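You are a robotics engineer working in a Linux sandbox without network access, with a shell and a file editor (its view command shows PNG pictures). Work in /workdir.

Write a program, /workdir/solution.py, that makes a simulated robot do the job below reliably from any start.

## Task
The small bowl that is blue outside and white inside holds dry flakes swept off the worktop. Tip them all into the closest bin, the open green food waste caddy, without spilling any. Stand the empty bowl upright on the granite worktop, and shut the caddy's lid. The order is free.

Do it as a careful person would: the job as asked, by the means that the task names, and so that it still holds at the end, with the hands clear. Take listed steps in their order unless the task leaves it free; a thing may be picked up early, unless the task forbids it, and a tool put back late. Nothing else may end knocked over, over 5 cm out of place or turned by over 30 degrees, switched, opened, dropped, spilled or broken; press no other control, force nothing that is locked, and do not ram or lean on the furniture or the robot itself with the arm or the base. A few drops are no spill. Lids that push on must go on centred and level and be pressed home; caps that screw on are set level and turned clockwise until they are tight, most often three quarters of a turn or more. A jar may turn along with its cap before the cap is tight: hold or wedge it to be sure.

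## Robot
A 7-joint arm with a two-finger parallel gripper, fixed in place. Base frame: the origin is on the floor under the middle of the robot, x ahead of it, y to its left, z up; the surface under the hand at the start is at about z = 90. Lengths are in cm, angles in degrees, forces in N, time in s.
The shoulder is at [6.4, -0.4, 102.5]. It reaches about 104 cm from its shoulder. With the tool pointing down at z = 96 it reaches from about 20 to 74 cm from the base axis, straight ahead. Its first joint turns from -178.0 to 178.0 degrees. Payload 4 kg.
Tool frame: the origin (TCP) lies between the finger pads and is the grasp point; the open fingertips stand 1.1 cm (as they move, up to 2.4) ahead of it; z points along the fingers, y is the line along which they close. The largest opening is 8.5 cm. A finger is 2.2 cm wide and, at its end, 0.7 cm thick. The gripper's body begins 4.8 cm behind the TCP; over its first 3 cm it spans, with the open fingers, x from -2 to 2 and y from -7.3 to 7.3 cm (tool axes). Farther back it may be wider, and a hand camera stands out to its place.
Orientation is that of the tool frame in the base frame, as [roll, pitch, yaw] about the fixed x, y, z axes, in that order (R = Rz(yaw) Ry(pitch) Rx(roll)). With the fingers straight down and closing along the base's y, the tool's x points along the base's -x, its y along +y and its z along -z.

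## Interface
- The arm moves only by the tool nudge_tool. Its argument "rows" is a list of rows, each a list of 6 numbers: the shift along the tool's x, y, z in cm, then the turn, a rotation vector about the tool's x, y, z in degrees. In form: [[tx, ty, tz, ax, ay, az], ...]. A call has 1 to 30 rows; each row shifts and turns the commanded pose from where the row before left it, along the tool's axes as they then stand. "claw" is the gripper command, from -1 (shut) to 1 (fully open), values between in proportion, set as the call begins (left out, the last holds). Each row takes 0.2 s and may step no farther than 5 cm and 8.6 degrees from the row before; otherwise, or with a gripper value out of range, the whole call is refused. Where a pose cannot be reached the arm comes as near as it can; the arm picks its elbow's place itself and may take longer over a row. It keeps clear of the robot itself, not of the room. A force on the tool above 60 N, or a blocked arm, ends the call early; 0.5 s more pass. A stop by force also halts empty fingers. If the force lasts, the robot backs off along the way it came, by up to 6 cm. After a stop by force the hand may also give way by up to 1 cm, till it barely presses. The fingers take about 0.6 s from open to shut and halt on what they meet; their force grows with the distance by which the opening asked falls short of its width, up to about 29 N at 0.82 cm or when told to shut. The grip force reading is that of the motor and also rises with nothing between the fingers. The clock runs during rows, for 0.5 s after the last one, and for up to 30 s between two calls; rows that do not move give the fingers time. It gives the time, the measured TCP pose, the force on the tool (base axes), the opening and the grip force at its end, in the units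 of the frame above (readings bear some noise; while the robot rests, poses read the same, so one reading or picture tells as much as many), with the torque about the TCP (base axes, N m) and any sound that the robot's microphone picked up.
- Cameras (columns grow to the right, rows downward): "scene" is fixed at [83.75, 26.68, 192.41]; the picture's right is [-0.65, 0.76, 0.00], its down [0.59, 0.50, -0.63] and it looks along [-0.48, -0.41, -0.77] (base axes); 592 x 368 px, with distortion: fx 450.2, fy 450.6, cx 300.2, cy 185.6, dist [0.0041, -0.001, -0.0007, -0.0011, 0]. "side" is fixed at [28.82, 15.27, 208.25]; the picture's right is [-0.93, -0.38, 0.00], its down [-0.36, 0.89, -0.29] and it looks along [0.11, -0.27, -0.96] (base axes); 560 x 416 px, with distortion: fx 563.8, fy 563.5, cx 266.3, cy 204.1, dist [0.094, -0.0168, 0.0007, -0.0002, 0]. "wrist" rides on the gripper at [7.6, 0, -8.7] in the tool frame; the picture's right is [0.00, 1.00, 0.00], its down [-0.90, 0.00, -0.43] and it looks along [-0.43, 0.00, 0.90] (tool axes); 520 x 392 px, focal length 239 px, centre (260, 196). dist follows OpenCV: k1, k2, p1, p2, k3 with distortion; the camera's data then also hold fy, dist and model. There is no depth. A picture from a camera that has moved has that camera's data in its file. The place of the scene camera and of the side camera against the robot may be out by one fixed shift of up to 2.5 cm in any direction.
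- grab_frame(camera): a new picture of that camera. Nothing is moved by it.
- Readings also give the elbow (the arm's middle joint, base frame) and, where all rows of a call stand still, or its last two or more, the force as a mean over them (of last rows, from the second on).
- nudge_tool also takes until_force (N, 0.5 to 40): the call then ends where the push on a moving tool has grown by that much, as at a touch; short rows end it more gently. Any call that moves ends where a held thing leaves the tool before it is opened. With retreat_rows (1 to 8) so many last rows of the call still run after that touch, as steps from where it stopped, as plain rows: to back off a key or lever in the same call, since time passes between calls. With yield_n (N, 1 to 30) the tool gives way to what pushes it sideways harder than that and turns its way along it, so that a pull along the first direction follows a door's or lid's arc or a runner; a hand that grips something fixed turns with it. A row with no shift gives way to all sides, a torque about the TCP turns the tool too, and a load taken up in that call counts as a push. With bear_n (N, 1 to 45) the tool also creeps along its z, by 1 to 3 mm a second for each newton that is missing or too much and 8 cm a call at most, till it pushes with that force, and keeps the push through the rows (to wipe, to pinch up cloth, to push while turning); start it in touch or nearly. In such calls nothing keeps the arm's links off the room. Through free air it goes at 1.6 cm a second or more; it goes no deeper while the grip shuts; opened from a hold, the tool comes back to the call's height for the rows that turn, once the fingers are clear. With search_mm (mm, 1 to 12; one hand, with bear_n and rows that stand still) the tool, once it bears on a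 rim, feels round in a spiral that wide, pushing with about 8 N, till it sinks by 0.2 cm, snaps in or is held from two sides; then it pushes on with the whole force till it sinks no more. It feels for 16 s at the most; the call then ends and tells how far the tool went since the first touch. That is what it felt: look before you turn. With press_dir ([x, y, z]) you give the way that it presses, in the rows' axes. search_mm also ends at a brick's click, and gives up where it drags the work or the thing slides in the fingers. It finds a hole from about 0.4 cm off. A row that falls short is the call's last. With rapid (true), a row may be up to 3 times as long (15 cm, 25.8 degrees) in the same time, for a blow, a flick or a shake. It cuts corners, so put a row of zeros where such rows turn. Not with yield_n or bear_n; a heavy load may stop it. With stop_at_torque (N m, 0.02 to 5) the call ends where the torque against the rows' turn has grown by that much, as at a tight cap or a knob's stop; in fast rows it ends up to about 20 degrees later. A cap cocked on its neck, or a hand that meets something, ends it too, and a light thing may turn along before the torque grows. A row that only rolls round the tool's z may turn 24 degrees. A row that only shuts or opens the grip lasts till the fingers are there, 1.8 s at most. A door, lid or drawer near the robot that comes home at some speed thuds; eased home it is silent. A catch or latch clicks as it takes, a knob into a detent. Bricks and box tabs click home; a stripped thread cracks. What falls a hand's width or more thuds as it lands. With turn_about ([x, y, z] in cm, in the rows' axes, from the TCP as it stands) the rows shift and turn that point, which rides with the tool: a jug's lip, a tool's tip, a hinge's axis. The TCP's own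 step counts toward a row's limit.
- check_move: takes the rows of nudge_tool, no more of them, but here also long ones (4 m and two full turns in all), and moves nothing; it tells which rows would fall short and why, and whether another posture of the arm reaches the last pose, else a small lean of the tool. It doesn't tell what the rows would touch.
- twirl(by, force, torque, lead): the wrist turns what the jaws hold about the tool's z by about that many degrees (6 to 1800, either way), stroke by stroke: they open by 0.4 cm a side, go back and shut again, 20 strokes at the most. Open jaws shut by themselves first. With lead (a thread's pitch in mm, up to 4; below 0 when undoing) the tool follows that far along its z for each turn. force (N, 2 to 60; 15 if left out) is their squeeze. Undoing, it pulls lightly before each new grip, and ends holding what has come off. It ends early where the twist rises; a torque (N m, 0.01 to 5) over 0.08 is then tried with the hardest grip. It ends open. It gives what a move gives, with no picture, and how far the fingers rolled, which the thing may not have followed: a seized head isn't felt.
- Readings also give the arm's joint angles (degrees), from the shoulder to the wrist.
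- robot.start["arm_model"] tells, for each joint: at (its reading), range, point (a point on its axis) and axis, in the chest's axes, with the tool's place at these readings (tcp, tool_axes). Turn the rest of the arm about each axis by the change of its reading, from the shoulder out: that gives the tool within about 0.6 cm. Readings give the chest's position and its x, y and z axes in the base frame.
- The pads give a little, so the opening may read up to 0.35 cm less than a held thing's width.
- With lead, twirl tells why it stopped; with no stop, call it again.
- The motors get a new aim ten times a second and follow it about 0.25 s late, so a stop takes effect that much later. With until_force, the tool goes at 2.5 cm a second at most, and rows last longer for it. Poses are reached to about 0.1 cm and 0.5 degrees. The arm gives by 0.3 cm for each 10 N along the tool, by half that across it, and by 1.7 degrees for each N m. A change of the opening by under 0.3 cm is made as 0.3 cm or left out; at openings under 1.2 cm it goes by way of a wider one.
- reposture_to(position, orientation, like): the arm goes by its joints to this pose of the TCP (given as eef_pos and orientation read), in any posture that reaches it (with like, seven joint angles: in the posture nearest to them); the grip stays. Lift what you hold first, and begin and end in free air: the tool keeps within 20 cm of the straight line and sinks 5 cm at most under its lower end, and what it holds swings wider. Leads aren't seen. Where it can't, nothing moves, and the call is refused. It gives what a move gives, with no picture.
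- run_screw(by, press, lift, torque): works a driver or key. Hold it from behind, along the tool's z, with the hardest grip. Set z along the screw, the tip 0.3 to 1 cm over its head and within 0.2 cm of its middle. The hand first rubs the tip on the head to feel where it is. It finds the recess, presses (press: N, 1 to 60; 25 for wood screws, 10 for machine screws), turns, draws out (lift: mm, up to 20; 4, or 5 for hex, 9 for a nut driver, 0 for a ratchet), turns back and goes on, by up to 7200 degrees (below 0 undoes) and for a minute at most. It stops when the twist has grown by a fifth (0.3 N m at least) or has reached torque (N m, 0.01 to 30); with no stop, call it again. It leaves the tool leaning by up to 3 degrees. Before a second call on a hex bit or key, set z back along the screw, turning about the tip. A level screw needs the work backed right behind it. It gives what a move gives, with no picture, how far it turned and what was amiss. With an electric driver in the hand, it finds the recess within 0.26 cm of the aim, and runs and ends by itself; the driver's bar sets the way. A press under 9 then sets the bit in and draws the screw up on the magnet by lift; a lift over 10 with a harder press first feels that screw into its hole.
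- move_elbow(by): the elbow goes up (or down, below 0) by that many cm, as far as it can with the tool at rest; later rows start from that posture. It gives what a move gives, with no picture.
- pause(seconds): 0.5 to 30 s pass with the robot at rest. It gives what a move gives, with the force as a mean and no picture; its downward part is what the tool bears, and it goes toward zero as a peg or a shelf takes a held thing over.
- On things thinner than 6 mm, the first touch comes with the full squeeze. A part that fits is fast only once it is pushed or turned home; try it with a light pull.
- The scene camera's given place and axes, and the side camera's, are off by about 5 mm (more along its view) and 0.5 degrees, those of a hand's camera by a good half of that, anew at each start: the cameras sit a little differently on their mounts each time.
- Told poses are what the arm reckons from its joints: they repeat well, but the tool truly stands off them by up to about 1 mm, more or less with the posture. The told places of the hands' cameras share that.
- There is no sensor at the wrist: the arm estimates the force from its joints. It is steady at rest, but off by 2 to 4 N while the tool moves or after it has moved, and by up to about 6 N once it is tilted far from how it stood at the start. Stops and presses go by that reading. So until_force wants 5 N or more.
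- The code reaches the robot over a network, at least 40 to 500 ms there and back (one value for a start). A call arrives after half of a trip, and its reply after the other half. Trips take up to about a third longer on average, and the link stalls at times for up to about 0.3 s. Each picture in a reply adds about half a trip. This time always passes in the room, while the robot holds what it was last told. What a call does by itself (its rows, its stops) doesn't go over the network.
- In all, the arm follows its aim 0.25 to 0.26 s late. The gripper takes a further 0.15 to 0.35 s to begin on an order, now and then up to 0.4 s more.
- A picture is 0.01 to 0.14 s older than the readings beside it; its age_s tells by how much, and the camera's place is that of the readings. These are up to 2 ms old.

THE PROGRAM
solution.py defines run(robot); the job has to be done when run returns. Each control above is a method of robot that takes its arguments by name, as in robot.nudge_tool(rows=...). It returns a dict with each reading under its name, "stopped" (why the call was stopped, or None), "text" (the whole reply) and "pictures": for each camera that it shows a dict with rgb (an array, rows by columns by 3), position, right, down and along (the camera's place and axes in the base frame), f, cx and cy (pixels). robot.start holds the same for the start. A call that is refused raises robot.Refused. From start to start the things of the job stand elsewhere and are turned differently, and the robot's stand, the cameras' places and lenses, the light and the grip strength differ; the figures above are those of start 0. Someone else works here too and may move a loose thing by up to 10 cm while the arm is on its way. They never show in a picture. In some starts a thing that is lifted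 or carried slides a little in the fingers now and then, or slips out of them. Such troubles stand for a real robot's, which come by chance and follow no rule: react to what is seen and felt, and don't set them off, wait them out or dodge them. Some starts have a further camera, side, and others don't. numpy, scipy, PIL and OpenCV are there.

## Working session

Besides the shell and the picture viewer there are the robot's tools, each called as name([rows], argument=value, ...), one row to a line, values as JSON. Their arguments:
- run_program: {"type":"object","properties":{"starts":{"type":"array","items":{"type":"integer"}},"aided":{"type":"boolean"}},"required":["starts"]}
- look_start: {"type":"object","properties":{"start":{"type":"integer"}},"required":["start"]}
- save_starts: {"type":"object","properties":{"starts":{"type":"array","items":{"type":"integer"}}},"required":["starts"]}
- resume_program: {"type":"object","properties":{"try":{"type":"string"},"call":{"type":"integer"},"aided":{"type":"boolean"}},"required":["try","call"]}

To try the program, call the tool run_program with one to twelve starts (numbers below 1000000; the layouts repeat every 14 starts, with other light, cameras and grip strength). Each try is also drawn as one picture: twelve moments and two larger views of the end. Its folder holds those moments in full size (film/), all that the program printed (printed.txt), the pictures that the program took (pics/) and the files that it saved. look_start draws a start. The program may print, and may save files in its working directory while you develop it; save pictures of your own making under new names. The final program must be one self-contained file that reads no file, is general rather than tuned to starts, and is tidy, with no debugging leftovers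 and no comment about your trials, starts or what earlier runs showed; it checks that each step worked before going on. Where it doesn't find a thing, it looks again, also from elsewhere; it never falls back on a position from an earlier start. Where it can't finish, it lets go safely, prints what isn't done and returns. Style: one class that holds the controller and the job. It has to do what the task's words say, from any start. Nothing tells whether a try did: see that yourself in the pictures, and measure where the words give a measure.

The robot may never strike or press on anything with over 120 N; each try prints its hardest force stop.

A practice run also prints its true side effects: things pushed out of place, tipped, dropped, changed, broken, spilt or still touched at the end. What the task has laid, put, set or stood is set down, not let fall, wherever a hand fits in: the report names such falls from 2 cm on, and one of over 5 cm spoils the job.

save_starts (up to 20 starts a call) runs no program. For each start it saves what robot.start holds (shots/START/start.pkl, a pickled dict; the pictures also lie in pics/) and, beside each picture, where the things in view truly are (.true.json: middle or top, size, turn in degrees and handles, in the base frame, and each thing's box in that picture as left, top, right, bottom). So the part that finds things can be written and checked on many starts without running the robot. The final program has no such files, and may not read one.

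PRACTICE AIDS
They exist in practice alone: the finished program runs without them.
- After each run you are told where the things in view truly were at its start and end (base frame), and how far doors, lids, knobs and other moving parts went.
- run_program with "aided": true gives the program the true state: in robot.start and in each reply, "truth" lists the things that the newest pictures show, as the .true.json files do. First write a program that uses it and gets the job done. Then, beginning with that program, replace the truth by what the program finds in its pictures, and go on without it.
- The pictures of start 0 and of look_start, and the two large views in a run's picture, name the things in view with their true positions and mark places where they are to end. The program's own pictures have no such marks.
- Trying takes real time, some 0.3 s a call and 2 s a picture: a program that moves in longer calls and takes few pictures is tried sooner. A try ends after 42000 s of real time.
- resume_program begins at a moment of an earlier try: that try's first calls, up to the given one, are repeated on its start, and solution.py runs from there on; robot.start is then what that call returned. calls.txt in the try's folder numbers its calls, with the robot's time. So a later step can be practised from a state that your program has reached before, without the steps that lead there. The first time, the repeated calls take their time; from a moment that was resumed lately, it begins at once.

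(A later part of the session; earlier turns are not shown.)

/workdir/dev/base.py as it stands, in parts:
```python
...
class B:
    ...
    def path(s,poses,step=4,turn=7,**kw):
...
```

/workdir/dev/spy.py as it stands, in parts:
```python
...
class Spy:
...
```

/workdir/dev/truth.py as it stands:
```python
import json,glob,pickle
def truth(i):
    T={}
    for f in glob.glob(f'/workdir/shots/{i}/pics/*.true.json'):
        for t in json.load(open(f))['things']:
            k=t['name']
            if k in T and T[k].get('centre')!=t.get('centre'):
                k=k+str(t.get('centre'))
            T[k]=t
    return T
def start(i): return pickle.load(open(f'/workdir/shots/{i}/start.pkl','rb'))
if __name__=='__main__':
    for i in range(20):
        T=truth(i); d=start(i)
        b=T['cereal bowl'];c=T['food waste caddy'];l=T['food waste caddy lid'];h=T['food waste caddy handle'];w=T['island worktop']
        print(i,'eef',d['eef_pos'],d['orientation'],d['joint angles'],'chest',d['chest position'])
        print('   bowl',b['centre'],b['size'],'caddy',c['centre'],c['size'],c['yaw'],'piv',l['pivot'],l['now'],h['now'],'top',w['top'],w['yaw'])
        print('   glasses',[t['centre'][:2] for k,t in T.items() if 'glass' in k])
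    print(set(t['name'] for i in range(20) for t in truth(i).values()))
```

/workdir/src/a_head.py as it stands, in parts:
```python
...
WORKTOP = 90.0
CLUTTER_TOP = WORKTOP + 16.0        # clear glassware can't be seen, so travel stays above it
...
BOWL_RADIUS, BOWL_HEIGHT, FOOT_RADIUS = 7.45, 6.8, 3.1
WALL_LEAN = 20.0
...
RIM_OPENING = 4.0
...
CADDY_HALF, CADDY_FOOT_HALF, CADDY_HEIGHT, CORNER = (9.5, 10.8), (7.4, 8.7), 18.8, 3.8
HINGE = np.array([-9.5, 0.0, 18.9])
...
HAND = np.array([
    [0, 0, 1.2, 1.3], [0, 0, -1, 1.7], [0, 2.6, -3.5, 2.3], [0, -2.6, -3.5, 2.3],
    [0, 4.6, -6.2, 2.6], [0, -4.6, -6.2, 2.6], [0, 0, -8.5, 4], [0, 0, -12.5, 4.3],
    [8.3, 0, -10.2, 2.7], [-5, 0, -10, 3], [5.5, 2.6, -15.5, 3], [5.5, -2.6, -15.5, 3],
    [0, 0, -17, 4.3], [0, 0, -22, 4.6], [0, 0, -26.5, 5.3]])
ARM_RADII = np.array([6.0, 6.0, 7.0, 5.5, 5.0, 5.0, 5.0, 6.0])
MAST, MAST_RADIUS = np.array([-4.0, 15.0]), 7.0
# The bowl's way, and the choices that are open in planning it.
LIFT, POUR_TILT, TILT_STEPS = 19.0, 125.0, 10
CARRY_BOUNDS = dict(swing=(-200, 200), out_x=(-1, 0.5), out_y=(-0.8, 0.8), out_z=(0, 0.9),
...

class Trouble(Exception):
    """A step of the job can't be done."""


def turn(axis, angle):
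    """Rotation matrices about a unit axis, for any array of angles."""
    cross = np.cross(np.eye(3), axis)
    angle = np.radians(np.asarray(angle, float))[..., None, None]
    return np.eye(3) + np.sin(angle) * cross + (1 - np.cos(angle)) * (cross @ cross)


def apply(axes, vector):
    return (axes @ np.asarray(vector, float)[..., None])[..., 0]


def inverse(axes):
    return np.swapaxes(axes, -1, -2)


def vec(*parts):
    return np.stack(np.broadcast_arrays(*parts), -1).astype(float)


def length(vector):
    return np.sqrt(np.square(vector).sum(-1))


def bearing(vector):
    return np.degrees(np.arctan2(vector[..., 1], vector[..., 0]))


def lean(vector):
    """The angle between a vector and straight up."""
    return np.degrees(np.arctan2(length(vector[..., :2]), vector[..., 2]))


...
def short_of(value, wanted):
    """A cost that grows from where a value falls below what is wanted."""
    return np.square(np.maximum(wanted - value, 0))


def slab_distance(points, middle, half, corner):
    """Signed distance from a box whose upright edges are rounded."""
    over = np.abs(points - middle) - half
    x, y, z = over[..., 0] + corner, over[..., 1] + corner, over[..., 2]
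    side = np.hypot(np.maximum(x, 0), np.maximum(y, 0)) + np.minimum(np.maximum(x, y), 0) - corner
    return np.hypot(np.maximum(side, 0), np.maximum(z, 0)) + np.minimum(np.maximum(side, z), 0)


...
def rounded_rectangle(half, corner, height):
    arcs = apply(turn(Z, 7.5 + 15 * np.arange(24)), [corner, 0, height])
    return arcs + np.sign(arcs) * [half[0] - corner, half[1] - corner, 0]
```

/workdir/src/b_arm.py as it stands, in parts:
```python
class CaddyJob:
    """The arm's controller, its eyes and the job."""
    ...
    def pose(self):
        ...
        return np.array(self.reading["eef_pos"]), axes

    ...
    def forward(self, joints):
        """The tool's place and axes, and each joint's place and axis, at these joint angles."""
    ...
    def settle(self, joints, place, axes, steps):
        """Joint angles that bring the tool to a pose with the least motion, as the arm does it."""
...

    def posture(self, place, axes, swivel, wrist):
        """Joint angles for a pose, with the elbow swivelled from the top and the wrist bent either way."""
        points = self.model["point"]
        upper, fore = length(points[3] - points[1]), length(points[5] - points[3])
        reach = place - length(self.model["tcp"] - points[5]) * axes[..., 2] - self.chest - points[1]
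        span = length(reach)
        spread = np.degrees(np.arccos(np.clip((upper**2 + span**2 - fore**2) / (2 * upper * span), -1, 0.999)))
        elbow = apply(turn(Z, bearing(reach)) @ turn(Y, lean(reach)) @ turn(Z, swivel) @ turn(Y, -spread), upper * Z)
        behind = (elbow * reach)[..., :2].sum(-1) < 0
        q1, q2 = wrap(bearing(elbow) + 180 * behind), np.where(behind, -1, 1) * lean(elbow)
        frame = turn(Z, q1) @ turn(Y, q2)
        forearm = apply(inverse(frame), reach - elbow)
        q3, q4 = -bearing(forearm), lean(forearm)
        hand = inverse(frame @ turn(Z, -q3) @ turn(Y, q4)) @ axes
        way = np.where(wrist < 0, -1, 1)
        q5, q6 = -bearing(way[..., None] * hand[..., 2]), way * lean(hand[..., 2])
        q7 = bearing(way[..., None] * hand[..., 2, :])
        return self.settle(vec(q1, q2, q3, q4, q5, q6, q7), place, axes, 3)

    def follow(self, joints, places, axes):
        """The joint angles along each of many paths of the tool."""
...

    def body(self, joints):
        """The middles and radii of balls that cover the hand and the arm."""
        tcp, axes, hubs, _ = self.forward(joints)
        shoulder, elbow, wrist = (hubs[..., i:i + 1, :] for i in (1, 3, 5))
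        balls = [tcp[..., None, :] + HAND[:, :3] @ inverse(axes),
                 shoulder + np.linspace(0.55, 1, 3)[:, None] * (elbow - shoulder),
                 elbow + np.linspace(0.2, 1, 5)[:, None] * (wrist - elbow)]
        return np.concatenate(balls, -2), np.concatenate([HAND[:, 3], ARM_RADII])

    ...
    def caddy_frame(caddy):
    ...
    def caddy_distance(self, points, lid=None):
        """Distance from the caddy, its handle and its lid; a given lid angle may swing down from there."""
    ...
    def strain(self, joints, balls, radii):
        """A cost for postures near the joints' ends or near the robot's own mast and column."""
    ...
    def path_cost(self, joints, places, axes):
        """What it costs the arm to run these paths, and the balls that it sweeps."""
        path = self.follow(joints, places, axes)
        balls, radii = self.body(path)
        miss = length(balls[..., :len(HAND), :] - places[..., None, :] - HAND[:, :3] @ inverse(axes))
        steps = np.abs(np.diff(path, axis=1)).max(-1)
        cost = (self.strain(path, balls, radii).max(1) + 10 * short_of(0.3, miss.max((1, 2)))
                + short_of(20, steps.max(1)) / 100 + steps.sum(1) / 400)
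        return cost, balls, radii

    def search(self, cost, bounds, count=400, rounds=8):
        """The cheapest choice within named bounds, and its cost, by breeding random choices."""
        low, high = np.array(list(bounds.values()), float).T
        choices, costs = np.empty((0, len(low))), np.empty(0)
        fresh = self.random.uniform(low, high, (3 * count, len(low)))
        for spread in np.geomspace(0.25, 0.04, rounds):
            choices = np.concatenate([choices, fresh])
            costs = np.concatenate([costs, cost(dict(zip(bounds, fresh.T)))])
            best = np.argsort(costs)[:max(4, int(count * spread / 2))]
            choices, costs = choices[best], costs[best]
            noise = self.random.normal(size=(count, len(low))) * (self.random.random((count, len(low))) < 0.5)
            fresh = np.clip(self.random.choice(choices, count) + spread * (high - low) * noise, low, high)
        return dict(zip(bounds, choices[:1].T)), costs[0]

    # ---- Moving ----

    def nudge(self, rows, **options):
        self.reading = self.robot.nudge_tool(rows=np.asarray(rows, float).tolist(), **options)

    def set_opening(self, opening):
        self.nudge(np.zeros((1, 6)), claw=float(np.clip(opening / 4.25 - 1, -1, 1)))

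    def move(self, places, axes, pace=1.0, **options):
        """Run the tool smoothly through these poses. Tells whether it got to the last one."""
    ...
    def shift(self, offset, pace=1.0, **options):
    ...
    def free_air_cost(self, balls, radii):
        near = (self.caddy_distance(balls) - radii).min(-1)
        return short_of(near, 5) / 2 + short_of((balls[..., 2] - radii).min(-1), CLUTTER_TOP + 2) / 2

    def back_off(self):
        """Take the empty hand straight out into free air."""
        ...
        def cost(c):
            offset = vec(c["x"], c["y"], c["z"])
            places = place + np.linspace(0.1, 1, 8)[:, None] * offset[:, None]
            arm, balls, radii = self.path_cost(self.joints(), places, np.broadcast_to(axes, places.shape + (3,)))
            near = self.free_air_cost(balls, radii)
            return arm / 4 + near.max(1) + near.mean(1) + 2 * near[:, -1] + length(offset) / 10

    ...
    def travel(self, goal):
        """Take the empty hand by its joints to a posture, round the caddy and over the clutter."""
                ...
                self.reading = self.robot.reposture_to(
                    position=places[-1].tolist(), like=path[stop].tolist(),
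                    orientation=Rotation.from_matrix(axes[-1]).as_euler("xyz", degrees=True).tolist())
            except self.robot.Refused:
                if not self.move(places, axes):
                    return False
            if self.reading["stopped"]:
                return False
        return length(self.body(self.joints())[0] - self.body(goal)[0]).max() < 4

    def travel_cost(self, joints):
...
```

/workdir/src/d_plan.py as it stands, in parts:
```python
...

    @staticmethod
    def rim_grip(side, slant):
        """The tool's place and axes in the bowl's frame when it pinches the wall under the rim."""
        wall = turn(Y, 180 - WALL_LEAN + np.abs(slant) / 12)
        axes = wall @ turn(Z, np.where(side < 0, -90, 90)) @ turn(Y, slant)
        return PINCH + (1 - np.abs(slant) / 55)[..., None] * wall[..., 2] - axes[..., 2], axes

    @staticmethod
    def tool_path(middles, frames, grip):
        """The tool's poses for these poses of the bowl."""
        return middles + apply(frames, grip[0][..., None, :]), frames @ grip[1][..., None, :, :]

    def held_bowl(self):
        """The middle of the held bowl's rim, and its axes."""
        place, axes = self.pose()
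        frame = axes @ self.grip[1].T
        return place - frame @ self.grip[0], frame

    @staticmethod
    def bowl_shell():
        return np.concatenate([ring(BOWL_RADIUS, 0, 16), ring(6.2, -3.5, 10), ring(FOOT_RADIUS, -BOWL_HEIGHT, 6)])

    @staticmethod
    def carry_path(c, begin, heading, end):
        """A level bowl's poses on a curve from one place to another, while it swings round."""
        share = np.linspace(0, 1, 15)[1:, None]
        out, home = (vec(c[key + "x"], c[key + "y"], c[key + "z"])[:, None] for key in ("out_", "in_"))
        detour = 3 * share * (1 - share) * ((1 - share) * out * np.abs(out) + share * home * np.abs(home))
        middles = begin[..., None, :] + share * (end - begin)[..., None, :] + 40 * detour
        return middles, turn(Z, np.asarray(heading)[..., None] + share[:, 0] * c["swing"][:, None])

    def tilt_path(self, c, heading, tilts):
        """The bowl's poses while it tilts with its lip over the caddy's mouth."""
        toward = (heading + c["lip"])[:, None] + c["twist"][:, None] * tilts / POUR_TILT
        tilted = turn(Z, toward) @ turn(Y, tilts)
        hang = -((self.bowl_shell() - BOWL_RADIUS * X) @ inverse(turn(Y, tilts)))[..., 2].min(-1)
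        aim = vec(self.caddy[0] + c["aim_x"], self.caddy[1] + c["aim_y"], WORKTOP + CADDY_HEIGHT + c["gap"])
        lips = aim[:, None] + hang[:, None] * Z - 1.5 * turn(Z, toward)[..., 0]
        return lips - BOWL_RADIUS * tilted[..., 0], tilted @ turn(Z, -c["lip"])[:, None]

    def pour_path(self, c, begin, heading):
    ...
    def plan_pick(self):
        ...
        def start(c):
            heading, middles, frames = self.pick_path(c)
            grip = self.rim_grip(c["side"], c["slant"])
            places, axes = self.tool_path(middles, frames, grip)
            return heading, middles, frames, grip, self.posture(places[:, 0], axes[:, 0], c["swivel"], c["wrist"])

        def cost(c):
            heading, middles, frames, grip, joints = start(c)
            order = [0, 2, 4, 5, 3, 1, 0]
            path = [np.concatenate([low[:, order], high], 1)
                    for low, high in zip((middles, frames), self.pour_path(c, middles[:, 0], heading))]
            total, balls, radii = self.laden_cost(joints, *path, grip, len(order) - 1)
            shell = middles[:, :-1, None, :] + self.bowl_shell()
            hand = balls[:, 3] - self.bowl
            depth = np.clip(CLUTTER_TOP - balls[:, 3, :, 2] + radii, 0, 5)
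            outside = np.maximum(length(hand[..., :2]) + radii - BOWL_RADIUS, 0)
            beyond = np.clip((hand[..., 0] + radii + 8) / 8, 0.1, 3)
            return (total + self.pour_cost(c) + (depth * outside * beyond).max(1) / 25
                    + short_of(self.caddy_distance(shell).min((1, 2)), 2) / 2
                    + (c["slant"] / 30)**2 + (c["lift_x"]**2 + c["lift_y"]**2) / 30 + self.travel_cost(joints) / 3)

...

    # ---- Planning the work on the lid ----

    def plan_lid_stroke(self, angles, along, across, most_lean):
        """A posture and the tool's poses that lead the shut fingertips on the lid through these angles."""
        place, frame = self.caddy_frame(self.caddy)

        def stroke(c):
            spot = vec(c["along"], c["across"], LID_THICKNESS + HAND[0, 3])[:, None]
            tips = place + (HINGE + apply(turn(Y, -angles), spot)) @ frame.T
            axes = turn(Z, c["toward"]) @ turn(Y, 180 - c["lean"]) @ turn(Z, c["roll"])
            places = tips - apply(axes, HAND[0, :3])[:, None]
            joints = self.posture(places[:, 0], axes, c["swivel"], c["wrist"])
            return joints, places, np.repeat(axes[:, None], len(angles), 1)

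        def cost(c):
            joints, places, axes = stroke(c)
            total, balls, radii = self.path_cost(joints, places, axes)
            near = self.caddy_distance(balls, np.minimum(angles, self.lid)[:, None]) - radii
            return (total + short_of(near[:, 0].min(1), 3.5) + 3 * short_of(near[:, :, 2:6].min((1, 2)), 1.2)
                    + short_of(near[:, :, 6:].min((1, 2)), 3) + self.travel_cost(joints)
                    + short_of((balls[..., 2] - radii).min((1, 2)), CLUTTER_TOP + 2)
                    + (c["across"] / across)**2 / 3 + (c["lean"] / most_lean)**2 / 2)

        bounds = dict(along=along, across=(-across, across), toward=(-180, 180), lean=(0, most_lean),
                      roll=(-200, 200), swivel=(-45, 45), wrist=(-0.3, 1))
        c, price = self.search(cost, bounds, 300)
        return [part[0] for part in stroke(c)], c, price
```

```bash
cd /workdir && python3 - <<'E'
s=open('src/a_head.py').read()
old=s[s.index("LIFT, POUR_TILT"):s.index("\n\nclass Trouble")]
s=s.replace(old,'''LIFT, POUR_TILT = 19.0, 125.0
TILTS = np.linspace(0, POUR_TILT, 9)
GRIP_BOUNDS = dict(slant=(-42, 42), swivel=(-60, 60))
PICK_BOUNDS = dict(round=(-50, 75), lift_x=(-7, 1), lift_y=(-6, 6))
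CARRY_BOUNDS = dict(out_x=(-1, 0.6), out_y=(-0.9, 0.9), out_z=(0, 1), in_x=(-1, 0.6), in_y=(-0.9, 0.9),
                    in_z=(0, 1), sway=(-60, 60))
POUR_BOUNDS = dict(lip=(-65, 65), twist=(-80, 80), veer=(-25, 25), hover=(0, 12), gap=(3, 11),
                   aim_x=(-3, 3), aim_y=(-3, 3))
MOST_COST = 30.0
''')
s=s.replace('''def slab_distance''','''def too_near(distance, wanted):
    """A cost for too little room, which soars before things touch."""
    return short_of(distance, wanted) + 40 * short_of(distance, 1.2)


def slab_distance''')
open('src/a_head.py','w').write(s)
s=open('src/b_arm.py').read()
old=s[s.index("    def search("):s.index("    # ---- Moving")]
s=s.replace(old,'''    def search(self, cost, bounds, count=200, rounds=8, near=None):
        """The cheapest choice within named bounds, and its cost, by breeding random choices."""
        low, high = np.array([np.ravel(ends) for ends in bounds.values()], float).T
        choices, costs = np.empty((0, len(low))), np.empty(0)
        fresh = vec(*(near[key] for key in bounds)) if near else self.random.uniform(low, high, (3 * count, len(low)))
        for spread in np.geomspace(0.12 if near else 0.25, 0.025, rounds):
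            choices = np.concatenate([choices, fresh])
            costs = np.concatenate([costs, cost(dict(zip(bounds, fresh.T)))])
            best = np.argsort(costs)[:max(4, int(count * spread / 2))]
            choices, costs = choices[best], costs[best]
            noise = self.random.normal(size=(count, len(low))) * (self.random.random((count, len(low))) < 0.5)
            fresh = np.clip(self.random.choice(choices, count) + spread * (high - low) * noise, low, high)
        return dict(zip(bounds, choices[:1].T)), costs[0]

''')
s=s.replace("def posture(self, place, axes, swivel, wrist):","def posture(self, place, axes, swivel):").replace(', with the elbow swivelled from the top and the wrist bent either way',', with the elbow swivelled from the top')
old=s[s.index("        way = np.where(wrist"):s.index("        return self.settle(vec(q1")]
s=s.replace(old,"        q5, q6, q7 = -bearing(hand[..., 2]), lean(hand[..., 2]), bearing(hand[..., 2, :])\n")
open('src/b_arm.py','w').write(s)
s=open('src/d_plan.py').read()
old=s[s.index("    @staticmethod\n    def carry_path"):s.index("    # ---- Planning the work on the lid")]
s=s.replace(old,'''    @staticmethod
    def carry_path(c, begin, end, heading, swing):
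        """A level bowl's poses on a curve from one place to another, while it swings round."""
        share = np.linspace(0, 1, 17)
        bulge = 4 * share * (1 - share)
        out, home = (vec(c[key + "x"], c[key + "y"], c[key + "z"])[..., None] for key in ("out_", "in_"))
        detour = 30 * bulge * ((1 - share) * out * np.abs(out) + share * home * np.abs(home))
        middles = begin[..., None] + share * (end - begin)[..., None] + detour
        return inverse(middles), turn(Z, vec(heading) + share * vec(swing) + bulge * vec(c["sway"]))

    def tilt_path(self, c, tilts=TILTS):
        """The bowl's poses while it tilts with its lip over the caddy's mouth."""
        share = np.minimum(tilts / POUR_TILT, 1)
        toward = turn(Z, vec(c["heading"] + c["lip"]) + share * (vec(c["twist"]) + 4 * (1 - share) * vec(c["veer"])))
        tilted = toward @ turn(Y, tilts)
        hang = -((self.bowl_shell() - BOWL_RADIUS * X) @ inverse(turn(Y, tilts)))[..., 2].min(-1)
        height = hang + vec(c["gap"]) + vec(c["hover"]) * np.maximum(1 - tilts / 80, 0)
        aim = vec(self.caddy[0] + c["aim_x"], self.caddy[1] + c["aim_y"], WORKTOP + CADDY_HEIGHT)
        lips = aim[:, None] + height[..., None] * Z - toward[..., 0]
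        return lips - BOWL_RADIUS * tilted[..., 0], tilted @ turn(Z, -vec(c["lip"]))

    def lift_path(self, c):
        """The bowl's poses from where it stands up to the height of travel."""
        share = np.linspace(0, 1, 5)
        middles = self.bowl + share[:, None] * vec(c["lift_x"], c["lift_y"], LIFT)[:, None]
        return middles, turn(Z, vec(bearing(self.bowl - self.chest) + c["round"]) + 0 * share)

    def path_to_caddy(self, c, middle, frame):
        heading = bearing(frame[..., 0])
        return self.carry_path(c, middle, self.tilt_path(c, TILTS[:1])[0][:, 0], heading, c["heading"] - heading)

    def laden_cost(self, joints, middles, frames, grip, high=slice(None)):
        """The cost of taking the bowl along these poses; the high ones have to clear the clutter."""
        cost, balls, radii = self.path_cost(joints, *self.tool_path(middles, frames, grip))
        shell = middles[..., None, :] + self.bowl_shell() @ inverse(frames)
        near = (self.caddy_distance(balls) - radii).min(1)
        lowest = np.minimum((balls[..., 2] - radii).min(-1), shell[..., 2].min(-1))[:, high].min(1)
        return (cost + too_near(near[:, :len(HAND)].min(1), 3.5) + too_near(near[:, len(HAND):].min(1), 5) / 2
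                + 2 * too_near(self.caddy_distance(shell[:, high]).min((1, 2)), 3)
                + too_near(lowest - CLUTTER_TOP + 1, 2.5)
                + length(np.diff(middles, axis=1)).sum(1) / 50), balls, radii

    @staticmethod
    def style_cost(c):
        """A cost for a slanted grip, and for pouring from high up, off the mouth's middle or near the fingers."""
        return ((c["slant"] / 28)**2 + (c["lip"] / 50)**2 + (c["twist"] / 100)**2 + (c["veer"] / 50)**2
                + (c["hover"] / 15)**2 + ((c["gap"] - 3) / 4)**2 + (c["aim_x"]**2 + c["aim_y"]**2) / 6)

    def hover_posture(self, c):
        places, axes = self.tool_path(*self.tilt_path(c, TILTS[:1]), self.rim_grip(c["side"], c["slant"]))
        return self.posture(places[:, 0], axes[:, 0], c["swivel"])

    def pour_cost(self, c):
        grip = self.rim_grip(c["side"], c["slant"])
        return self.laden_cost(self.hover_posture(c), *self.tilt_path(c), grip)[0] + self.style_cost(c)

    def way_back(self, c):
        """The bowl's poses from over the caddy back to where it stands."""
        lift = self.lift_path(c)
        carry = self.path_to_caddy(c, lift[0][:, -1], lift[1][:, -1])
        return [np.concatenate([low[:, :-1], high], 1)[:, ::-1] for low, high in zip(lift, carry)]

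    def fetch_cost(self, c):
        """The cost of the pick and the carry. The hand should keep low only on the robot's side of the bowl."""
        middles, frames = self.way_back(c)
        grip = self.rim_grip(c["side"], c["slant"])
        cost, balls, radii = self.laden_cost(self.hover_posture(c), middles, frames, grip, slice(-4))
        hand = balls[:, -1] - self.bowl
        depth = np.clip(CLUTTER_TOP - balls[:, -1, :, 2] + radii, 0, 5)
        outside = np.maximum(length(hand[..., :2]) + radii - BOWL_RADIUS, 0)
        beyond = np.clip((hand[..., 0] + radii + 8) / 8, 0.1, 3)
        rising = self.caddy_distance(middles[:, -4:-1, None] + self.bowl_shell()).min((1, 2))
        return (cost + (depth * outside * beyond).max(1) / 20 + short_of(rising, 2.5) / 2
                + too_near((balls[:, -1, 2:, 2] - radii[2:]).min(1) - WORKTOP, 2)
                + (c["lift_x"]**2 + c["lift_y"]**2) / 40 + (c["sway"] / 80)**2)

    def plan_job(self):
        """A grip, a way to the caddy and a way to pour that suit the arm together."""
        pours = [self.search(self.pour_cost, dict(side=(side, side), heading=(heading, heading + 60),
                                                  **GRIP_BOUNDS, **POUR_BOUNDS), 200, 10)
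                 for side in (-1, 1) for heading in range(-210, 150, 60)]
        plans = []
        for pour, price in sorted(pours, key=lambda found: found[1]):
            if plans and price + 1.5 > min(found[1] for found in plans):
                break
            fixed = {key: (value, value) for key, value in pour.items()}
            plans.append(self.refine_job(self.search(self.fetch_cost, dict(**fixed, **PICK_BOUNDS, **CARRY_BOUNDS))[0]))
        return min(plans, key=lambda found: found[1])

    def refine_job(self, c):
        bounds = dict(side=(c["side"], c["side"]), heading=(c["heading"] - 40, c["heading"] + 40),
                      **GRIP_BOUNDS, **POUR_BOUNDS, **PICK_BOUNDS, **CARRY_BOUNDS)
        return self.search(lambda new: self.pour_cost(new) + self.fetch_cost(new), bounds, 150, 12, near=c)

    def pick_posture(self, c):
        """The posture over the bowl that leads to the planned one over the caddy."""
        places, axes = self.tool_path(*self.way_back(c), self.rim_grip(c["side"], c["slant"]))
        return self.follow(self.hover_posture(c), places[:, :-4], axes[:, :-4])[0, -1]

''')
s=s.replace(', c["swivel"], c["wrist"])',', c["swivel"])').replace(', wrist=(-0.3, 1))',')')
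s+='''    # ---- Planning a view ----

    def plan_view(self, points):
        """A posture in which the hand's camera sees all these points, clear of the fingers."""
        picture = self.robot.start["pictures"]["wrist"]
        first = Rotation.from_euler("xyz", self.robot.start["orientation"], degrees=True).as_matrix()
        lens = (picture["position"] - np.array(self.robot.start["eef_pos"])) @ first
        optics = np.array([picture["right"], picture["down"], picture["along"]]) @ first
        middle = (points.min(0) + points.max(0)) / 2

        def stance(c):
            axes = turn(Z, c["toward"]) @ turn(Y, 180 - c["lean"]) @ turn(Z, c["roll"]) @ turn(Y, 7)
            eye = middle - c["distance"][:, None] * apply(axes @ turn(Y, -7), Z)
            return self.posture(eye - axes @ lens, axes, c["swivel"])

        def cost(c):
            joints = stance(c)
            tcp, axes, _, _ = self.forward(joints)
            seen = ((points - tcp[:, None]) @ axes - lens) @ optics.T
            across, down = np.moveaxis(seen[..., :2] / np.maximum(seen[..., 2:], 5), -1, 0)
            inside = np.minimum(1.0 - np.abs(across), 0.42 - np.abs(down + 0.32)).min(1)
            balls, radii = self.body(joints)
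            return (100 * short_of(inside, 0) + 2 * self.free_air_cost(balls, radii + 3)
                    + self.strain(joints, balls, radii) + self.travel_cost(joints)
                    + c["distance"] / 30 + ((c["lean"] - 35) / 20)**2)

        bounds = dict(toward=(-120, 120), lean=(15, 60), roll=(-200, 200), distance=(30, 70), swivel=(-40, 40))
        return stance(self.search(cost, bounds, 300)[0])[0]

'''
open('src/d_plan.py','w').write(s)
E
cat > dev/plantest.py <<'E'
import sys,time; sys.path.insert(0,'dev')
from truth import *
exec(''.join(open('src/'+f).read() for f in ['a_head.py','b_arm.py','d_plan.py']))
class R: pass
fm=lambda c:' '.join(f'{k}={v[0]:.{0 if abs(v[0])>10 else 1}f}' for k,v in c.items() if k[:3] not in('out','in_'))
for i in map(int,sys.argv[1:]):
    r=R(); r.start=start(i); T=truth(i); j=CaddyJob(r)
    j.caddy=np.array([*T['food waste caddy']['centre'][:2],T['food waste caddy']['yaw']-90]); j.bowl=np.array([*T['cereal bowl']['centre'][:2],96.8])
    t=time.time(); c,p=j.plan_job(); print(i,'%.1f+%.1f'%(j.pour_cost(c)[0],j.fetch_cost(c)[0]),'%.0fs'%(time.time()-t),fm(c),j.pick_posture(c).round().astype(int))
E
export OMP_NUM_THREADS=1 OPENBLAS_NUM_THREADS=1; python3 dev/plantest.py 0 1 2 3 4 5 6 > /tmp/a & python3 dev/plantest.py 7 8 9 10 11 12 13 > /tmp/b; wait; cat /tmp/a /tmp/b
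```

```text
0 0.6+2.1 8s side=1.0 heading=-72 slant=6.7 swivel=19 lip=1.1 twist=-5.5 veer=-5.6 hover=0.0 gap=3.0 aim_x=0.0 aim_y=0.2 round=11 lift_x=0.2 lift_y=1.0 sway=-3.0 [-63  26 -47  66  10  77  99]
1 3.4+2.2 13s side=-1.0 heading=41 slant=30 swivel=37 lip=19 twist=13 veer=-5.8 hover=11 gap=6.7 aim_x=0.6 aim_y=0.2 round=67 lift_x=1.0 lift_y=-1.3 sway=-22 [-60  45 -47  39  31  69 -30]
2 0.6+1.5 8s side=-1.0 heading=67 slant=8.0 swivel=-11 lip=4.8 twist=4.6 veer=2.3 hover=0.6 gap=3.0 aim_x=0.0 aim_y=0.0 round=49 lift_x=-1.1 lift_y=1.1 sway=-5.8 [-35  34  30  47 -32  88 -20]
3 1.5+2.1 18s side=1.0 heading=36 slant=-15 swivel=-3.8 lip=10 twist=34 veer=3.0 hover=5.5 gap=3.0 aim_x=-0.6 aim_y=1.4 round=39 lift_x=-1.3 lift_y=-0.1 sway=-10.0 [-32  28  39  60 -27  75 151]
4 1.0+1.8 8s side=-1.0 heading=80 slant=6.0 swivel=37 lip=24 twist=42 veer=-4.1 hover=0.0 gap=3.0 aim_x=-0.2 aim_y=0.3 round=33 lift_x=-0.1 lift_y=0.6 sway=3.4 [-49  35 -30  47  12  82 -59]
5 1.3+1.3 10s side=-1.0 heading=96 slant=23 swivel=2.7 lip=-14 twist=-3.4 veer=1.2 hover=0.2 gap=3.8 aim_x=0.4 aim_y=-0.0 round=46 lift_x=0.1 lift_y=0.4 sway=2.6 [-17  17  17  76  -6  59 -37]
6 1.8+2.9 18s side=1.0 heading=30 slant=-17 swivel=14 lip=15 twist=42 veer=5.7 hover=5.6 gap=3.0 aim_x=-1.4 aim_y=0.2 round=41 lift_x=-3.0 lift_y=2.8 sway=9.2 [123 -52 110  27  60  90 122]
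7 2.3+1.4 8s side=-1.0 heading=94 slant=29 swivel=50 lip=11 twist=66 veer=1.7 hover=0.1 gap=3.0 aim_x=-0.4 aim_y=0.2 round=64 lift_x=-0.8 lift_y=0.4 sway=2.7 [-65  31 -42  62  20  60 -33]
8 0.8+1.6 8s side=-1.0 heading=65 slant=15 swivel=-1.5 lip=2.0 twist=2.1 veer=0.5 hover=1.8 gap=3.0 aim_x=0.1 aim_y=-0.0 round=40 lift_x=-0.8 lift_y=1.5 sway=-4.5 [-40  44  19  27 -19  86 -41]
9 2.5+1.8 13s side=-1.0 heading=-23 slant=-29 swivel=27 lip=-16 twist=-59 veer=-4.7 hover=2.7 gap=4.3 aim_x=-0.3 aim_y=-0.9 round=-8.6 lift_x=-0.5 lift_y=0.9 sway=3.3 [-66  50 -52  30  12  89 -95]
10 2.0+1.5 9s side=-1.0 heading=119 slant=22 swivel=60 lip=3.5 twist=76 veer=6.0 hover=0.0 gap=3.1 aim_x=-0.6 aim_y=0.0 round=52 lift_x=-0.8 lift_y=-0.1 sway=-0.7 [-65  22 -54  76  21  62 -49]
11 1.3+1.6 8s side=-1.0 heading=58 slant=15 swivel=-12 lip=12 twist=3.1 veer=-4.9 hover=8.6 gap=3.3 aim_x=0.4 aim_y=-0.4 round=52 lift_x=0.6 lift_y=-0.6 sway=-6.1 [-39  31  30  54 -28  78 -17]
12 0.8+1.6 8s side=-1.0 heading=86 slant=8.2 swivel=-22 lip=11 twist=-8.3 veer=-0.9 hover=1.5 gap=3.1 aim_x=0.7 aim_y=0.1 round=49 lift_x=-0.3 lift_y=0.8 sway=9.1 [ -4  21  61  75 -37  84  -7]
13 1.0+1.8 18s side=-1.0 heading=41 slant=16 swivel=-6.1 lip=3.3 twist=25 veer=2.7 hover=4.6 gap=3.1 aim_x=0.1 aim_y=0.5 round=55 lift_x=0.4 lift_y=0.1 sway=-0.9 [-37  42  47  39 -46  88 -14]
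```

```bash
cd /workdir && python3 - <<'E'
s=open('src/b_arm.py').read()
s=s.replace('''"""What it costs the arm to run these paths, and the balls that it sweeps."""''','''"""What it costs the arm to run these paths, its joint angles and the balls that it sweeps."""''').replace("return cost, balls, radii","return cost, path, balls")
s=s.replace('''        return np.concatenate(balls, -2), np.concatenate([HAND[:, 3], ARM_RADII])''','''        return np.concatenate(balls, -2)''').replace("The middles and radii of balls","The middles of the balls")
s=s.replace("balls, radii = self.body","balls = self.body").replace(", balls, radii)",", balls)").replace("(balls, radii)","(balls)").replace("- radii","- RADII").replace("self.body(self.joints())[0] - self.body(goal)[0]","self.body(self.joints()) - self.body(goal)")
s=s.replace('''    def free_air_cost(self, balls):''','''    def free_air_cost(self, balls, room=5):''').replace("short_of(near, 5) / 2 + short_of((balls","short_of(near, room) / 2 + short_of((balls")
open('src/b_arm.py','w').write(s)
s=open('src/a_head.py').read()
s=s.replace("ARM_RADII = np.array([6.0, 6.0, 7.0, 5.5, 5.0, 5.0, 5.0, 6.0])","RADII = np.array([*HAND[:, 3], 6, 6, 7, 5.5, 5, 5, 5, 6])      # the hand's balls, then the arm's")
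open('src/a_head.py','w').write(s)
s=open('src/d_plan.py').read()
s=s.replace("cost, balls, radii = self.path_cost","cost, path, balls = self.path_cost").replace("/ 50), balls, radii","/ 50), path, balls").replace("cost, balls, radii = self.laden_cost","cost, path, balls = self.laden_cost").replace("total, balls, radii =","total, _, balls =")
s=s.replace("balls, radii = self.body","balls = self.body").replace("(balls, radii + 3)","(balls, 9)").replace(", balls, radii)",", balls)").replace("radii","RADII")
s=s.replace('''+ (c["sway"] / 80)**2)''','''+ (c["sway"] / 80)**2\n                + self.travel_cost(path[:, -5]))''')
open('src/d_plan.py','w').write(s)
E
cat > dev/aided2.py <<'E'
def run(robot):
    r=Spy(robot); j=CaddyJob(r)
    def snap(tag,cams=('wrist',)):
        r.tag=tag
        for c in cams:
            if c in robot.start['pictures']: r.grab_frame(camera=c)
    def truth():
        T=r.T; j.caddy=np.array([*T['food waste caddy']['centre'][:2],T['food waste caddy']['yaw']-90]); j.bowl=np.array([*T['cereal bowl']['centre'][:2],96.8]); print('truth',j.caddy,j.bowl)
    try:
        truth(); j.back_off()
        pl,fr=j.caddy_frame(j.caddy); rim=rounded_rectangle(CADDY_HALF,CORNER,18.8)
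        pts=np.vstack([rim,rounded_rectangle(CADDY_FOOT_HALF,3,0),HINGE+(rim-HINGE)@turn(Y,-108).T])[::2]@fr.T+pl
        print('travel',j.travel(j.plan_view(pts))); snap('survey',('scene','side','wrist')); truth()
        for _ in range(3):
            old=j.bowl
            c,p=j.plan_job(); q=j.pick_posture(c); print('pick',p,fm(c),q.round()); print('travel',j.travel(q)); snap('over'); truth()
            if length(old-j.bowl)>.5: continue
            m,f=j.lift_path(c); g=j.rim_grip(c['side'],c['slant']); P,A=j.tool_path(m,f,g); P,A=P[0],A[0]
            j.set_opening(RIM_OPENING)
            wall=f[0,0]@turn(Y,180-WALL_LEAN)[:,2]
            j.move([P[2],P[0]-6*wall],A[:2],.7); snap('near'); truth()
            if length(old-j.bowl)>.5: j.move(P[-1],A[0]); continue
            j.move(P[0],A[0],.4); truth()
            if length(old-j.bowl)>.5: j.move(P[-1],A[0]); continue
            break
        j.set_opening(0); snap('shut'); j.grip=(g[0][0],g[1][0])
        j.move(P[1],A[0],.4)
        j.move(P[2:],A[2:],.6); snap('high',('scene','wrist'))
        W,V=[a[0] for a in j.tool_path(*j.path_to_caddy(c,m[:,-1],f[:,-1]),g)]
        Q,B=[a[0] for a in j.tool_path(*j.tilt_path(c),g)]
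        print('pred',j.follow(j.hover_posture(c),Q[None],B[None])[0,[0,-1]].round().tolist())
        j.move(W[1:9],V[1:9],.6); j.move(W[9:],V[9:],.6); snap('hover',('scene','side','wrist')); print(r.T['food waste caddy'])
        j.move(Q[1:6],B[1:6],.5); j.move(Q[6:8],B[6:8],.3); snap('t109'); j.move(Q[8],B[8],.3); snap('t125')
        j.move(Q[::-1],B[::-1],.7); snap('level')
        j.move(W[::-1],V[::-1],.7)
        j.move(P[1],A[0],.6); snap('low')
        if j.reading['opening']>.1:
            j.move(P[0]+(P[1,2]-P[0,2]-(r.T['cereal bowl']['centre'][2]-93.4)+.6)*Z,A[0],.4)
            j.shift(-2*Z,.03,until_force=5)
        j.set_opening(RIM_OPENING); j.move([j.pose()[0]-5*wall,P[3],P[4]],A[:3],.6); snap('left'); truth()
        j.set_opening(0)
        (q,P,A),c,p=j.plan_lid_stroke(np.linspace(124,62,8),(12,17.5),7,85); print('push',p,fm(c),q.round()); print('travel',j.travel(q)); snap('behind',('scene','side','wrist'))
        j.move(P,A,.3); r.pause(seconds=1.5); snap('pushed',('scene','side','wrist'))
        j.lid=3
        (q,P,A),c,p=j.plan_lid_stroke(np.linspace(22,0,3),(14,15.5),3,40); print('press',p,fm(c),q.round(),P[-1]); print('travel',j.travel(q))
        for dz in np.arange(.9,-1.6,-.3):
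            j.move(P[-1]+dz*Z,A[-1],.2) if dz>.8 else j.shift(-.3*Z,.1)
            if r.T['food waste caddy lid']['now']<.5: break
        j.shift(10*Z); snap('end',('scene','wrist'))
    finally: pickle.dump(r.log,open('log.pkl','wb')); print(' '*3000)
E
cat src/a_head.py src/b_arm.py src/d_plan.py dev/spy.py dev/aided2.py > solution.py; OMP_NUM_THREADS=1 python3 dev/plantest.py 6
```

```text
6 2.3+3.9 22s side=-1.0 heading=69 slant=23 swivel=-5.7 lip=0.6 twist=19 veer=2.4 hover=12 gap=4.8 aim_x=-0.2 aim_y=0.8 round=43 lift_x=-2.1 lift_y=1.4 sway=-18 [-30  47  47  29 -37  82 -34]
```

run_program(starts=[1,2,3,4,5,6], aided=true)

```text
start 1: the program crashed; ended at 0 s after 0 calls; force stops 0; side effects: none; picture: runs/008_start1/film.png
truly, at the start (base frame, cm): cereal bowl middle [67.0, -45.4, 93.4], turned 37.0 degrees; food waste caddy middle [70.2, -18.2, 99.4], turned 110.0 degrees; island worktop top [107.0, 23.0, 90.0], turned -90.0 degrees; food waste caddy lid middle [57.9, -22.6, 117.9], turned to 108.0 degrees (shut 0.0, open 108.0); food waste caddy handle middle [61.4, -21.3, 105.3], turned to -94.0 degrees (shut -94.0, open 94.0)
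truly, at the end (base frame, cm): cereal bowl middle [67.0, -45.4, 93.4], turned 37.0 degrees; food waste caddy middle [70.2, -18.2, 99.4], turned 110.0 degrees; island worktop top [107.0, 23.0, 90.0], turned -90.0 degrees; food waste caddy lid middle [57.9, -22.6, 117.9], turned to 108.0 degrees (shut 0.0, open 108.0); food waste caddy handle middle [61.4, -21.3, 105.3], turned to -94.0 degrees (shut -94.0, open 94.0)
truly, parts that move: food waste caddy lid turns from 0 (shut) to 108 (open) degrees: 108 at the start, 108 to 108 on the way, 108 at the end; food waste caddy handle turns from -94 (shut) to 94 (open) degrees: -94 at the start, -94 to -94 on the way, -94 at the end
                                                                                                                                                                                                                                                                                                                                                                                                                                                                                                                                                                                                                                                                                                                                                                                                                                                                                                                                                                                                                                                                                                                                                                                                                                                                                                                                                                                                                  
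Traceback (most recent call last):
  File "solution.py", line 553, in run
    truth(); j.back_off()
             ~~~~~~~~~~^^
  File "solution.py", line 294, in back_off
    c, _ = self.search(cost, dict(x=(-10, 10), y=(-10, 10), z=(0, 15)), 100)
           ~~~~~~~~~~~^^^^^^^^^^^^^^^^^^^^^^^^^^^^^^^^^^^^^^^^^^^^^^^^^^^^^^
  File "solution.py", line 239, in search
    costs = np.concatenate([costs, cost(dict(zip(bounds, fresh.T)))])
                                   ~~~~^^^^^^^^^^^^^^^^^^^^^^^^^^^^
  File "solution.py", line 291, in cost
    near = self.free_air_cost(balls)
  File "solution.py", line 280, in free_air_cost
    near = (self.caddy_distance(balls) - RADII).min(-1)
            ~~~~~~~~~~~~~~~~~~~^^^^^^^
  File "solution.py", line 203, in caddy_distance
    local = (points - place) @ axes
             ~~~~~~~^~~~~~~
ValueError: operands could not be broadcast together with shapes (300,8,7) (3,)

start 2: the program crashed; ended at 0 s after 0 calls; force stops 0; side effects: none; picture: runs/008_start2/film.png
truly, at the start (base frame, cm): cereal bowl middle [61.6, -40.3, 93.4], turned 110.0 degrees; food waste caddy middle [59.5, -9.2, 99.4], turned 81.0 degrees; island worktop top [107.0, 23.0, 90.0], turned -90.0 degrees; food waste caddy lid middle [46.6, -7.2, 117.9], turned to 108.0 degrees (shut 0.0, open 108.0); food waste caddy handle middle [50.3, -7.7, 105.3], turned to -94.0 degrees (shut -94.0, open 94.0)
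truly, at the end (base frame, cm): cereal bowl middle [61.6, -40.3, 93.4], turned 110.0 degrees; food waste caddy middle [59.5, -9.2, 99.4], turned 81.0 degrees; island worktop top [107.0, 23.0, 90.0], turned -90.0 degrees; food waste caddy lid middle [46.6, -7.2, 117.9], turned to 108.0 degrees (shut 0.0, open 108.0); food waste caddy handle middle [50.3, -7.7, 105.3], turned to -94.0 degrees (shut -94.0, open 94.0)
truly, parts that move: food waste caddy lid turns from 0 (shut) to 108 (open) degrees: 108 at the start, 108 to 108 on the way, 108 at the end; food waste caddy handle turns from -94 (shut) to 94 (open) degrees: -94 at the start, -94 to -94 on the way, -94 at the end
                                                                                                                                                                                                                                                                                                                                                                                                                                                                                                                                                                                                                                                                                                                                                                                                                                                                                                                                                                                                                                                                                                                                                                                                                                                                                                                                                                                                                  
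Traceback (most recent call last):
  File "solution.py", line 553, in run
    truth(); j.back_off()
             ~~~~~~~~~~^^
  File "solution.py", line 294, in back_off
    c, _ = self.search(cost, dict(x=(-10, 10), y=(-10, 10), z=(0, 15)), 100)
           ~~~~~~~~~~~^^^^^^^^^^^^^^^^^^^^^^^^^^^^^^^^^^^^^^^^^^^^^^^^^^^^^^
  File "solution.py", line 239, in search
    costs = np.concatenate([costs, cost(dict(zip(bounds, fresh.T)))])
                                   ~~~~^^^^^^^^^^^^^^^^^^^^^^^^^^^^
  File "solution.py", line 291, in cost
    near = self.free_air_cost(balls)
  File "solution.py", line 280, in free_air_cost
    near = (self.caddy_distance(balls) - RADII).min(-1)
            ~~~~~~~~~~~~~~~~~~~^^^^^^^
  File "solution.py", line 203, in caddy_distance
    local = (points - place) @ axes
             ~~~~~~~^~~~~~~
ValueError: operands could not be broadcast together with shapes (300,8,7) (3,)

start 3: the program crashed; ended at 0 s after 0 calls; force stops 0; side effects: none; picture: runs/008_start3/film.png
truly, at the start (base frame, cm): cereal bowl middle [53.9, -48.4, 93.4], turned -102.0 degrees; food waste caddy middle [62.6, -5.7, 99.4], turned -166.0 degrees; island worktop top [97.0, 28.0, 90.0], turned -90.0 degrees; food waste caddy lid middle [65.8, -18.3, 117.9], turned to 108.0 degrees (shut 0.0, open 108.0); food waste caddy handle middle [64.9, -14.8, 105.3], turned to -94.0 degrees (shut -94.0, open 94.0); tall glass middle [72.5, -30.0, 97.5], turned -90.0 degrees; tall glass middle [80.5, -19.0, 97.5], turned -90.0 degrees; top island storage unit drawer middle [65.2, -27.0, 78.0], slid to 0.0 (shut 0.0, open 47.5)
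truly, at the end (base frame, cm): cereal bowl middle [53.9, -48.4, 93.4], turned -102.0 degrees; food waste caddy middle [62.6, -5.7, 99.4], turned -166.0 degrees; island worktop top [97.0, 28.0, 90.0], turned -90.0 degrees; food waste caddy lid middle [65.8, -18.3, 117.9], turned to 108.0 degrees (shut 0.0, open 108.0); food waste caddy handle middle [64.9, -14.8, 105.3], turned to -94.0 degrees (shut -94.0, open 94.0); tall glass middle [72.5, -30.0, 97.5], turned -90.0 degrees; tall glass middle [80.5, -19.0, 97.5], turned -90.0 degrees; top island storage unit drawer middle [65.2, -27.0, 78.0], slid to 0.0 (shut 0.0, open 47.5)
truly, parts that move: food waste caddy lid turns from 0 (shut) to 108 (open) degrees: 108 at the start, 108 to 108 on the way, 108 at the end; food waste caddy handle turns from -94 (shut) to 94 (open) degrees: -94 at the start, -94 to -94 on the way, -94 at the end; top island storage unit drawer slides from 0 (shut) to 475 (open) mm: 0 at the start, 0 to 0 on the way, 0 at the end
                                                                                                                                                                                                                                                                                                                                                                                                                                                                                                                                                                                                                                                                                                                                                                                                                                                                                                                                                                                                                                                                                                                                                                                                                                                                                                                                                                                                                  
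Traceback (most recent call last):
  File "solution.py", line 553, in run
    truth(); j.back_off()
             ~~~~~~~~~~^^
  File "solution.py", line 294, in back_off
    c, _ = self.search(cost, dict(x=(-10, 10), y=(-10, 10), z=(0, 15)), 100)
           ~~~~~~~~~~~^^^^^^^^^^^^^^^^^^^^^^^^^^^^^^^^^^^^^^^^^^^^^^^^^^^^^^
  File "solution.py", line 239, in search
    costs = np.concatenate([costs, cost(dict(zip(bounds, fresh.T)))])
                                   ~~~~^^^^^^^^^^^^^^^^^^^^^^^^^^^^
  File "solution.py", line 291, in cost
    near = self.free_air_cost(balls)
  File "solution.py", line 280, in free_air_cost
    near = (self.caddy_distance(balls) - RADII).min(-1)
            ~~~~~~~~~~~~~~~~~~~^^^^^^^
  File "solution.py", line 203, in caddy_distance
    local = (points - place) @ axes
             ~~~~~~~^~~~~~~
ValueError: operands could not be broadcast together with shapes (300,8,7) (3,)

start 4: the program crashed; ended at 0 s after 0 calls; force stops 0; side effects: none; picture: runs/008_start4/film.png
truly, at the start (base frame, cm): cereal bowl middle [66.9, -33.7, 93.4], turned -36.0 degrees; food waste caddy middle [63.0, 12.9, 99.4], turned -11.0 degrees; island worktop top [107.0, 23.0, 90.0], turned -90.0 degrees; food waste caddy lid middle [65.5, 25.7, 117.9], turned to 108.0 degrees (shut 0.0, open 108.0); food waste caddy handle middle [64.8, 22.1, 105.3], turned to -94.0 degrees (shut -94.0, open 94.0)
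truly, at the end (base frame, cm): cereal bowl middle [66.9, -33.7, 93.4], turned -36.0 degrees; food waste caddy middle [63.0, 12.9, 99.4], turned -11.0 degrees; island worktop top [107.0, 23.0, 90.0], turned -90.0 degrees; food waste caddy lid middle [65.5, 25.7, 117.9], turned to 108.0 degrees (shut 0.0, open 108.0); food waste caddy handle middle [64.8, 22.1, 105.3], turned to -94.0 degrees (shut -94.0, open 94.0)
truly, parts that move: food waste caddy lid turns from 0 (shut) to 108 (open) degrees: 108 at the start, 108 to 108 on the way, 108 at the end; food waste caddy handle turns from -94 (shut) to 94 (open) degrees: -94 at the start, -94 to -94 on the way, -94 at the end
                                                                                                                                                                                                                                                                                                                                                                                                                                                                                                                                                                                                                                                                                                                                                                                                                                                                                                                                                                                                                                                                                                                                                                                                                                                                                                                                                                                                                  
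Traceback (most recent call last):
  File "solution.py", line 553, in run
    truth(); j.back_off()
             ~~~~~~~~~~^^
  File "solution.py", line 294, in back_off
    c, _ = self.search(cost, dict(x=(-10, 10), y=(-10, 10), z=(0, 15)), 100)
           ~~~~~~~~~~~^^^^^^^^^^^^^^^^^^^^^^^^^^^^^^^^^^^^^^^^^^^^^^^^^^^^^^
  File "solution.py", line 239, in search
    costs = np.concatenate([costs, cost(dict(zip(bounds, fresh.T)))])
                                   ~~~~^^^^^^^^^^^^^^^^^^^^^^^^^^^^
  File "solution.py", line 291, in cost
    near = self.free_air_cost(balls)
  File "solution.py", line 280, in free_air_cost
    near = (self.caddy_distance(balls) - RADII).min(-1)
            ~~~~~~~~~~~~~~~~~~~^^^^^^^
  File "solution.py", line 203, in caddy_distance
    local = (points - place) @ axes
             ~~~~~~~^~~~~~~
ValueError: operands could not be broadcast together with shapes (300,8,7) (3,)

start 5: the program crashed; ended at 0 s after 0 calls; force stops 0; side effects: none; picture: runs/008_start5/film.png
truly, at the start (base frame, cm): cereal bowl middle [64.1, -26.2, 93.4], turned 12.0 degrees; food waste caddy middle [64.7, -1.7, 99.4], turned 69.0 degrees; island worktop top [102.0, 28.0, 90.0], turned -90.0 degrees; food waste caddy lid middle [52.6, 3.0, 117.9], turned to 108.0 degrees (shut 0.0, open 108.0); food waste caddy handle middle [56.0, 1.7, 105.3], turned to -94.0 degrees (shut -94.0, open 94.0)
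truly, at the end (base frame, cm): cereal bowl middle [64.1, -26.2, 93.4], turned 12.0 degrees; food waste caddy middle [64.7, -1.7, 99.4], turned 69.0 degrees; island worktop top [102.0, 28.0, 90.0], turned -90.0 degrees; food waste caddy lid middle [52.6, 3.0, 117.9], turned to 108.0 degrees (shut 0.0, open 108.0); food waste caddy handle middle [56.0, 1.7, 105.3], turned to -94.0 degrees (shut -94.0, open 94.0)
truly, parts that move: food waste caddy lid turns from 0 (shut) to 108 (open) degrees: 108 at the start, 108 to 108 on the way, 108 at the end; food waste caddy handle turns from -94 (shut) to 94 (open) degrees: -94 at the start, -94 to -94 on the way, -94 at the end
                                                                                                                                                                                                                                                                                                                                                                                                                                                                                                                                                                                                                                                                                                                                                                                                                                                                                                                                                                                                                                                                                                                                                                                                                                                                                                                                                                                                                  
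Traceback (most recent call last):
  File "solution.py", line 553, in run
    truth(); j.back_off()
             ~~~~~~~~~~^^
  File "solution.py", line 294, in back_off
    c, _ = self.search(cost, dict(x=(-10, 10), y=(-10, 10), z=(0, 15)), 100)
           ~~~~~~~~~~~^^^^^^^^^^^^^^^^^^^^^^^^^^^^^^^^^^^^^^^^^^^^^^^^^^^^^^
  File "solution.py", line 239, in search
    costs = np.concatenate([costs, cost(dict(zip(bounds, fresh.T)))])
                                   ~~~~^^^^^^^^^^^^^^^^^^^^^^^^^^^^
  File "solution.py", line 291, in cost
    near = self.free_air_cost(balls)
  File "solution.py", line 280, in free_air_cost
    near = (self.caddy_distance(balls) - RADII).min(-1)
            ~~~~~~~~~~~~~~~~~~~^^^^^^^
  File "solution.py", line 203, in caddy_distance
    local = (points - place) @ axes
             ~~~~~~~^~~~~~~
ValueError: operands could not be broadcast together with shapes (300,8,7) (3,)

start 6: the program crashed; ended at 0 s after 0 calls; force stops 0; side effects: none; picture: runs/008_start6/film.png
truly, at the start (base frame, cm): cereal bowl middle [70.7, -50.5, 93.4], turned 158.0 degrees; food waste caddy middle [56.8, 10.6, 99.4], turned -156.0 degrees; island worktop top [102.0, 23.0, 90.0], turned -90.0 degrees; food waste caddy lid middle [62.1, -1.3, 117.9], turned to 108.0 degrees (shut 0.0, open 108.0); food waste caddy handle middle [60.6, 2.0, 105.3], turned to -94.0 degrees (shut -94.0, open 94.0)
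truly, at the end (base frame, cm): cereal bowl middle [70.7, -50.5, 93.4], turned 158.0 degrees; food waste caddy middle [56.8, 10.6, 99.4], turned -156.0 degrees; island worktop top [102.0, 23.0, 90.0], turned -90.0 degrees; food waste caddy lid middle [62.1, -1.3, 117.9], turned to 108.0 degrees (shut 0.0, open 108.0); food waste caddy handle middle [60.6, 2.0, 105.3], turned to -94.0 degrees (shut -94.0, open 94.0)
truly, parts that move: food waste caddy lid turns from 0 (shut) to 108 (open) degrees: 108 at the start, 108 to 108 on the way, 108 at the end; food waste caddy handle turns from -94 (shut) to 94 (open) degrees: -94 at the start, -94 to -94 on the way, -94 at the end
                                                                                                                                                                                                                                                                                                                                                                                                                                                                                                                                                                                                                                                                                                                                                                                                                                                                                                                                                                                                                                                                                                                                                                                                                                                                                                                                                                                                                  
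Traceback (most recent call last):
  File "solution.py", line 553, in run
    truth(); j.back_off()
             ~~~~~~~~~~^^
  File "solution.py", line 294, in back_off
    c, _ = self.search(cost, dict(x=(-10, 10), y=(-10, 10), z=(0, 15)), 100)
           ~~~~~~~~~~~^^^^^^^^^^^^^^^^^^^^^^^^^^^^^^^^^^^^^^^^^^^^^^^^^^^^^^
  File "solution.py", line 239, in search
    costs = np.concatenate([costs, cost(dict(zip(bounds, fresh.T)))])
                                   ~~~~^^^^^^^^^^^^^^^^^^^^^^^^^^^^
  File "solution.py", line 291, in cost
    near = self.free_air_cost(balls)
  File "solution.py", line 280, in free_air_cost
    near = (self.caddy_distance(balls) - RADII).min(-1)
            ~~~~~~~~~~~~~~~~~~~^^^^^^^
  File "solution.py", line 203, in caddy_distance
    local = (points - place) @ axes
             ~~~~~~~^~~~~~~
ValueError: operands could not be broadcast together with shapes (300,8,7) (3,)
```

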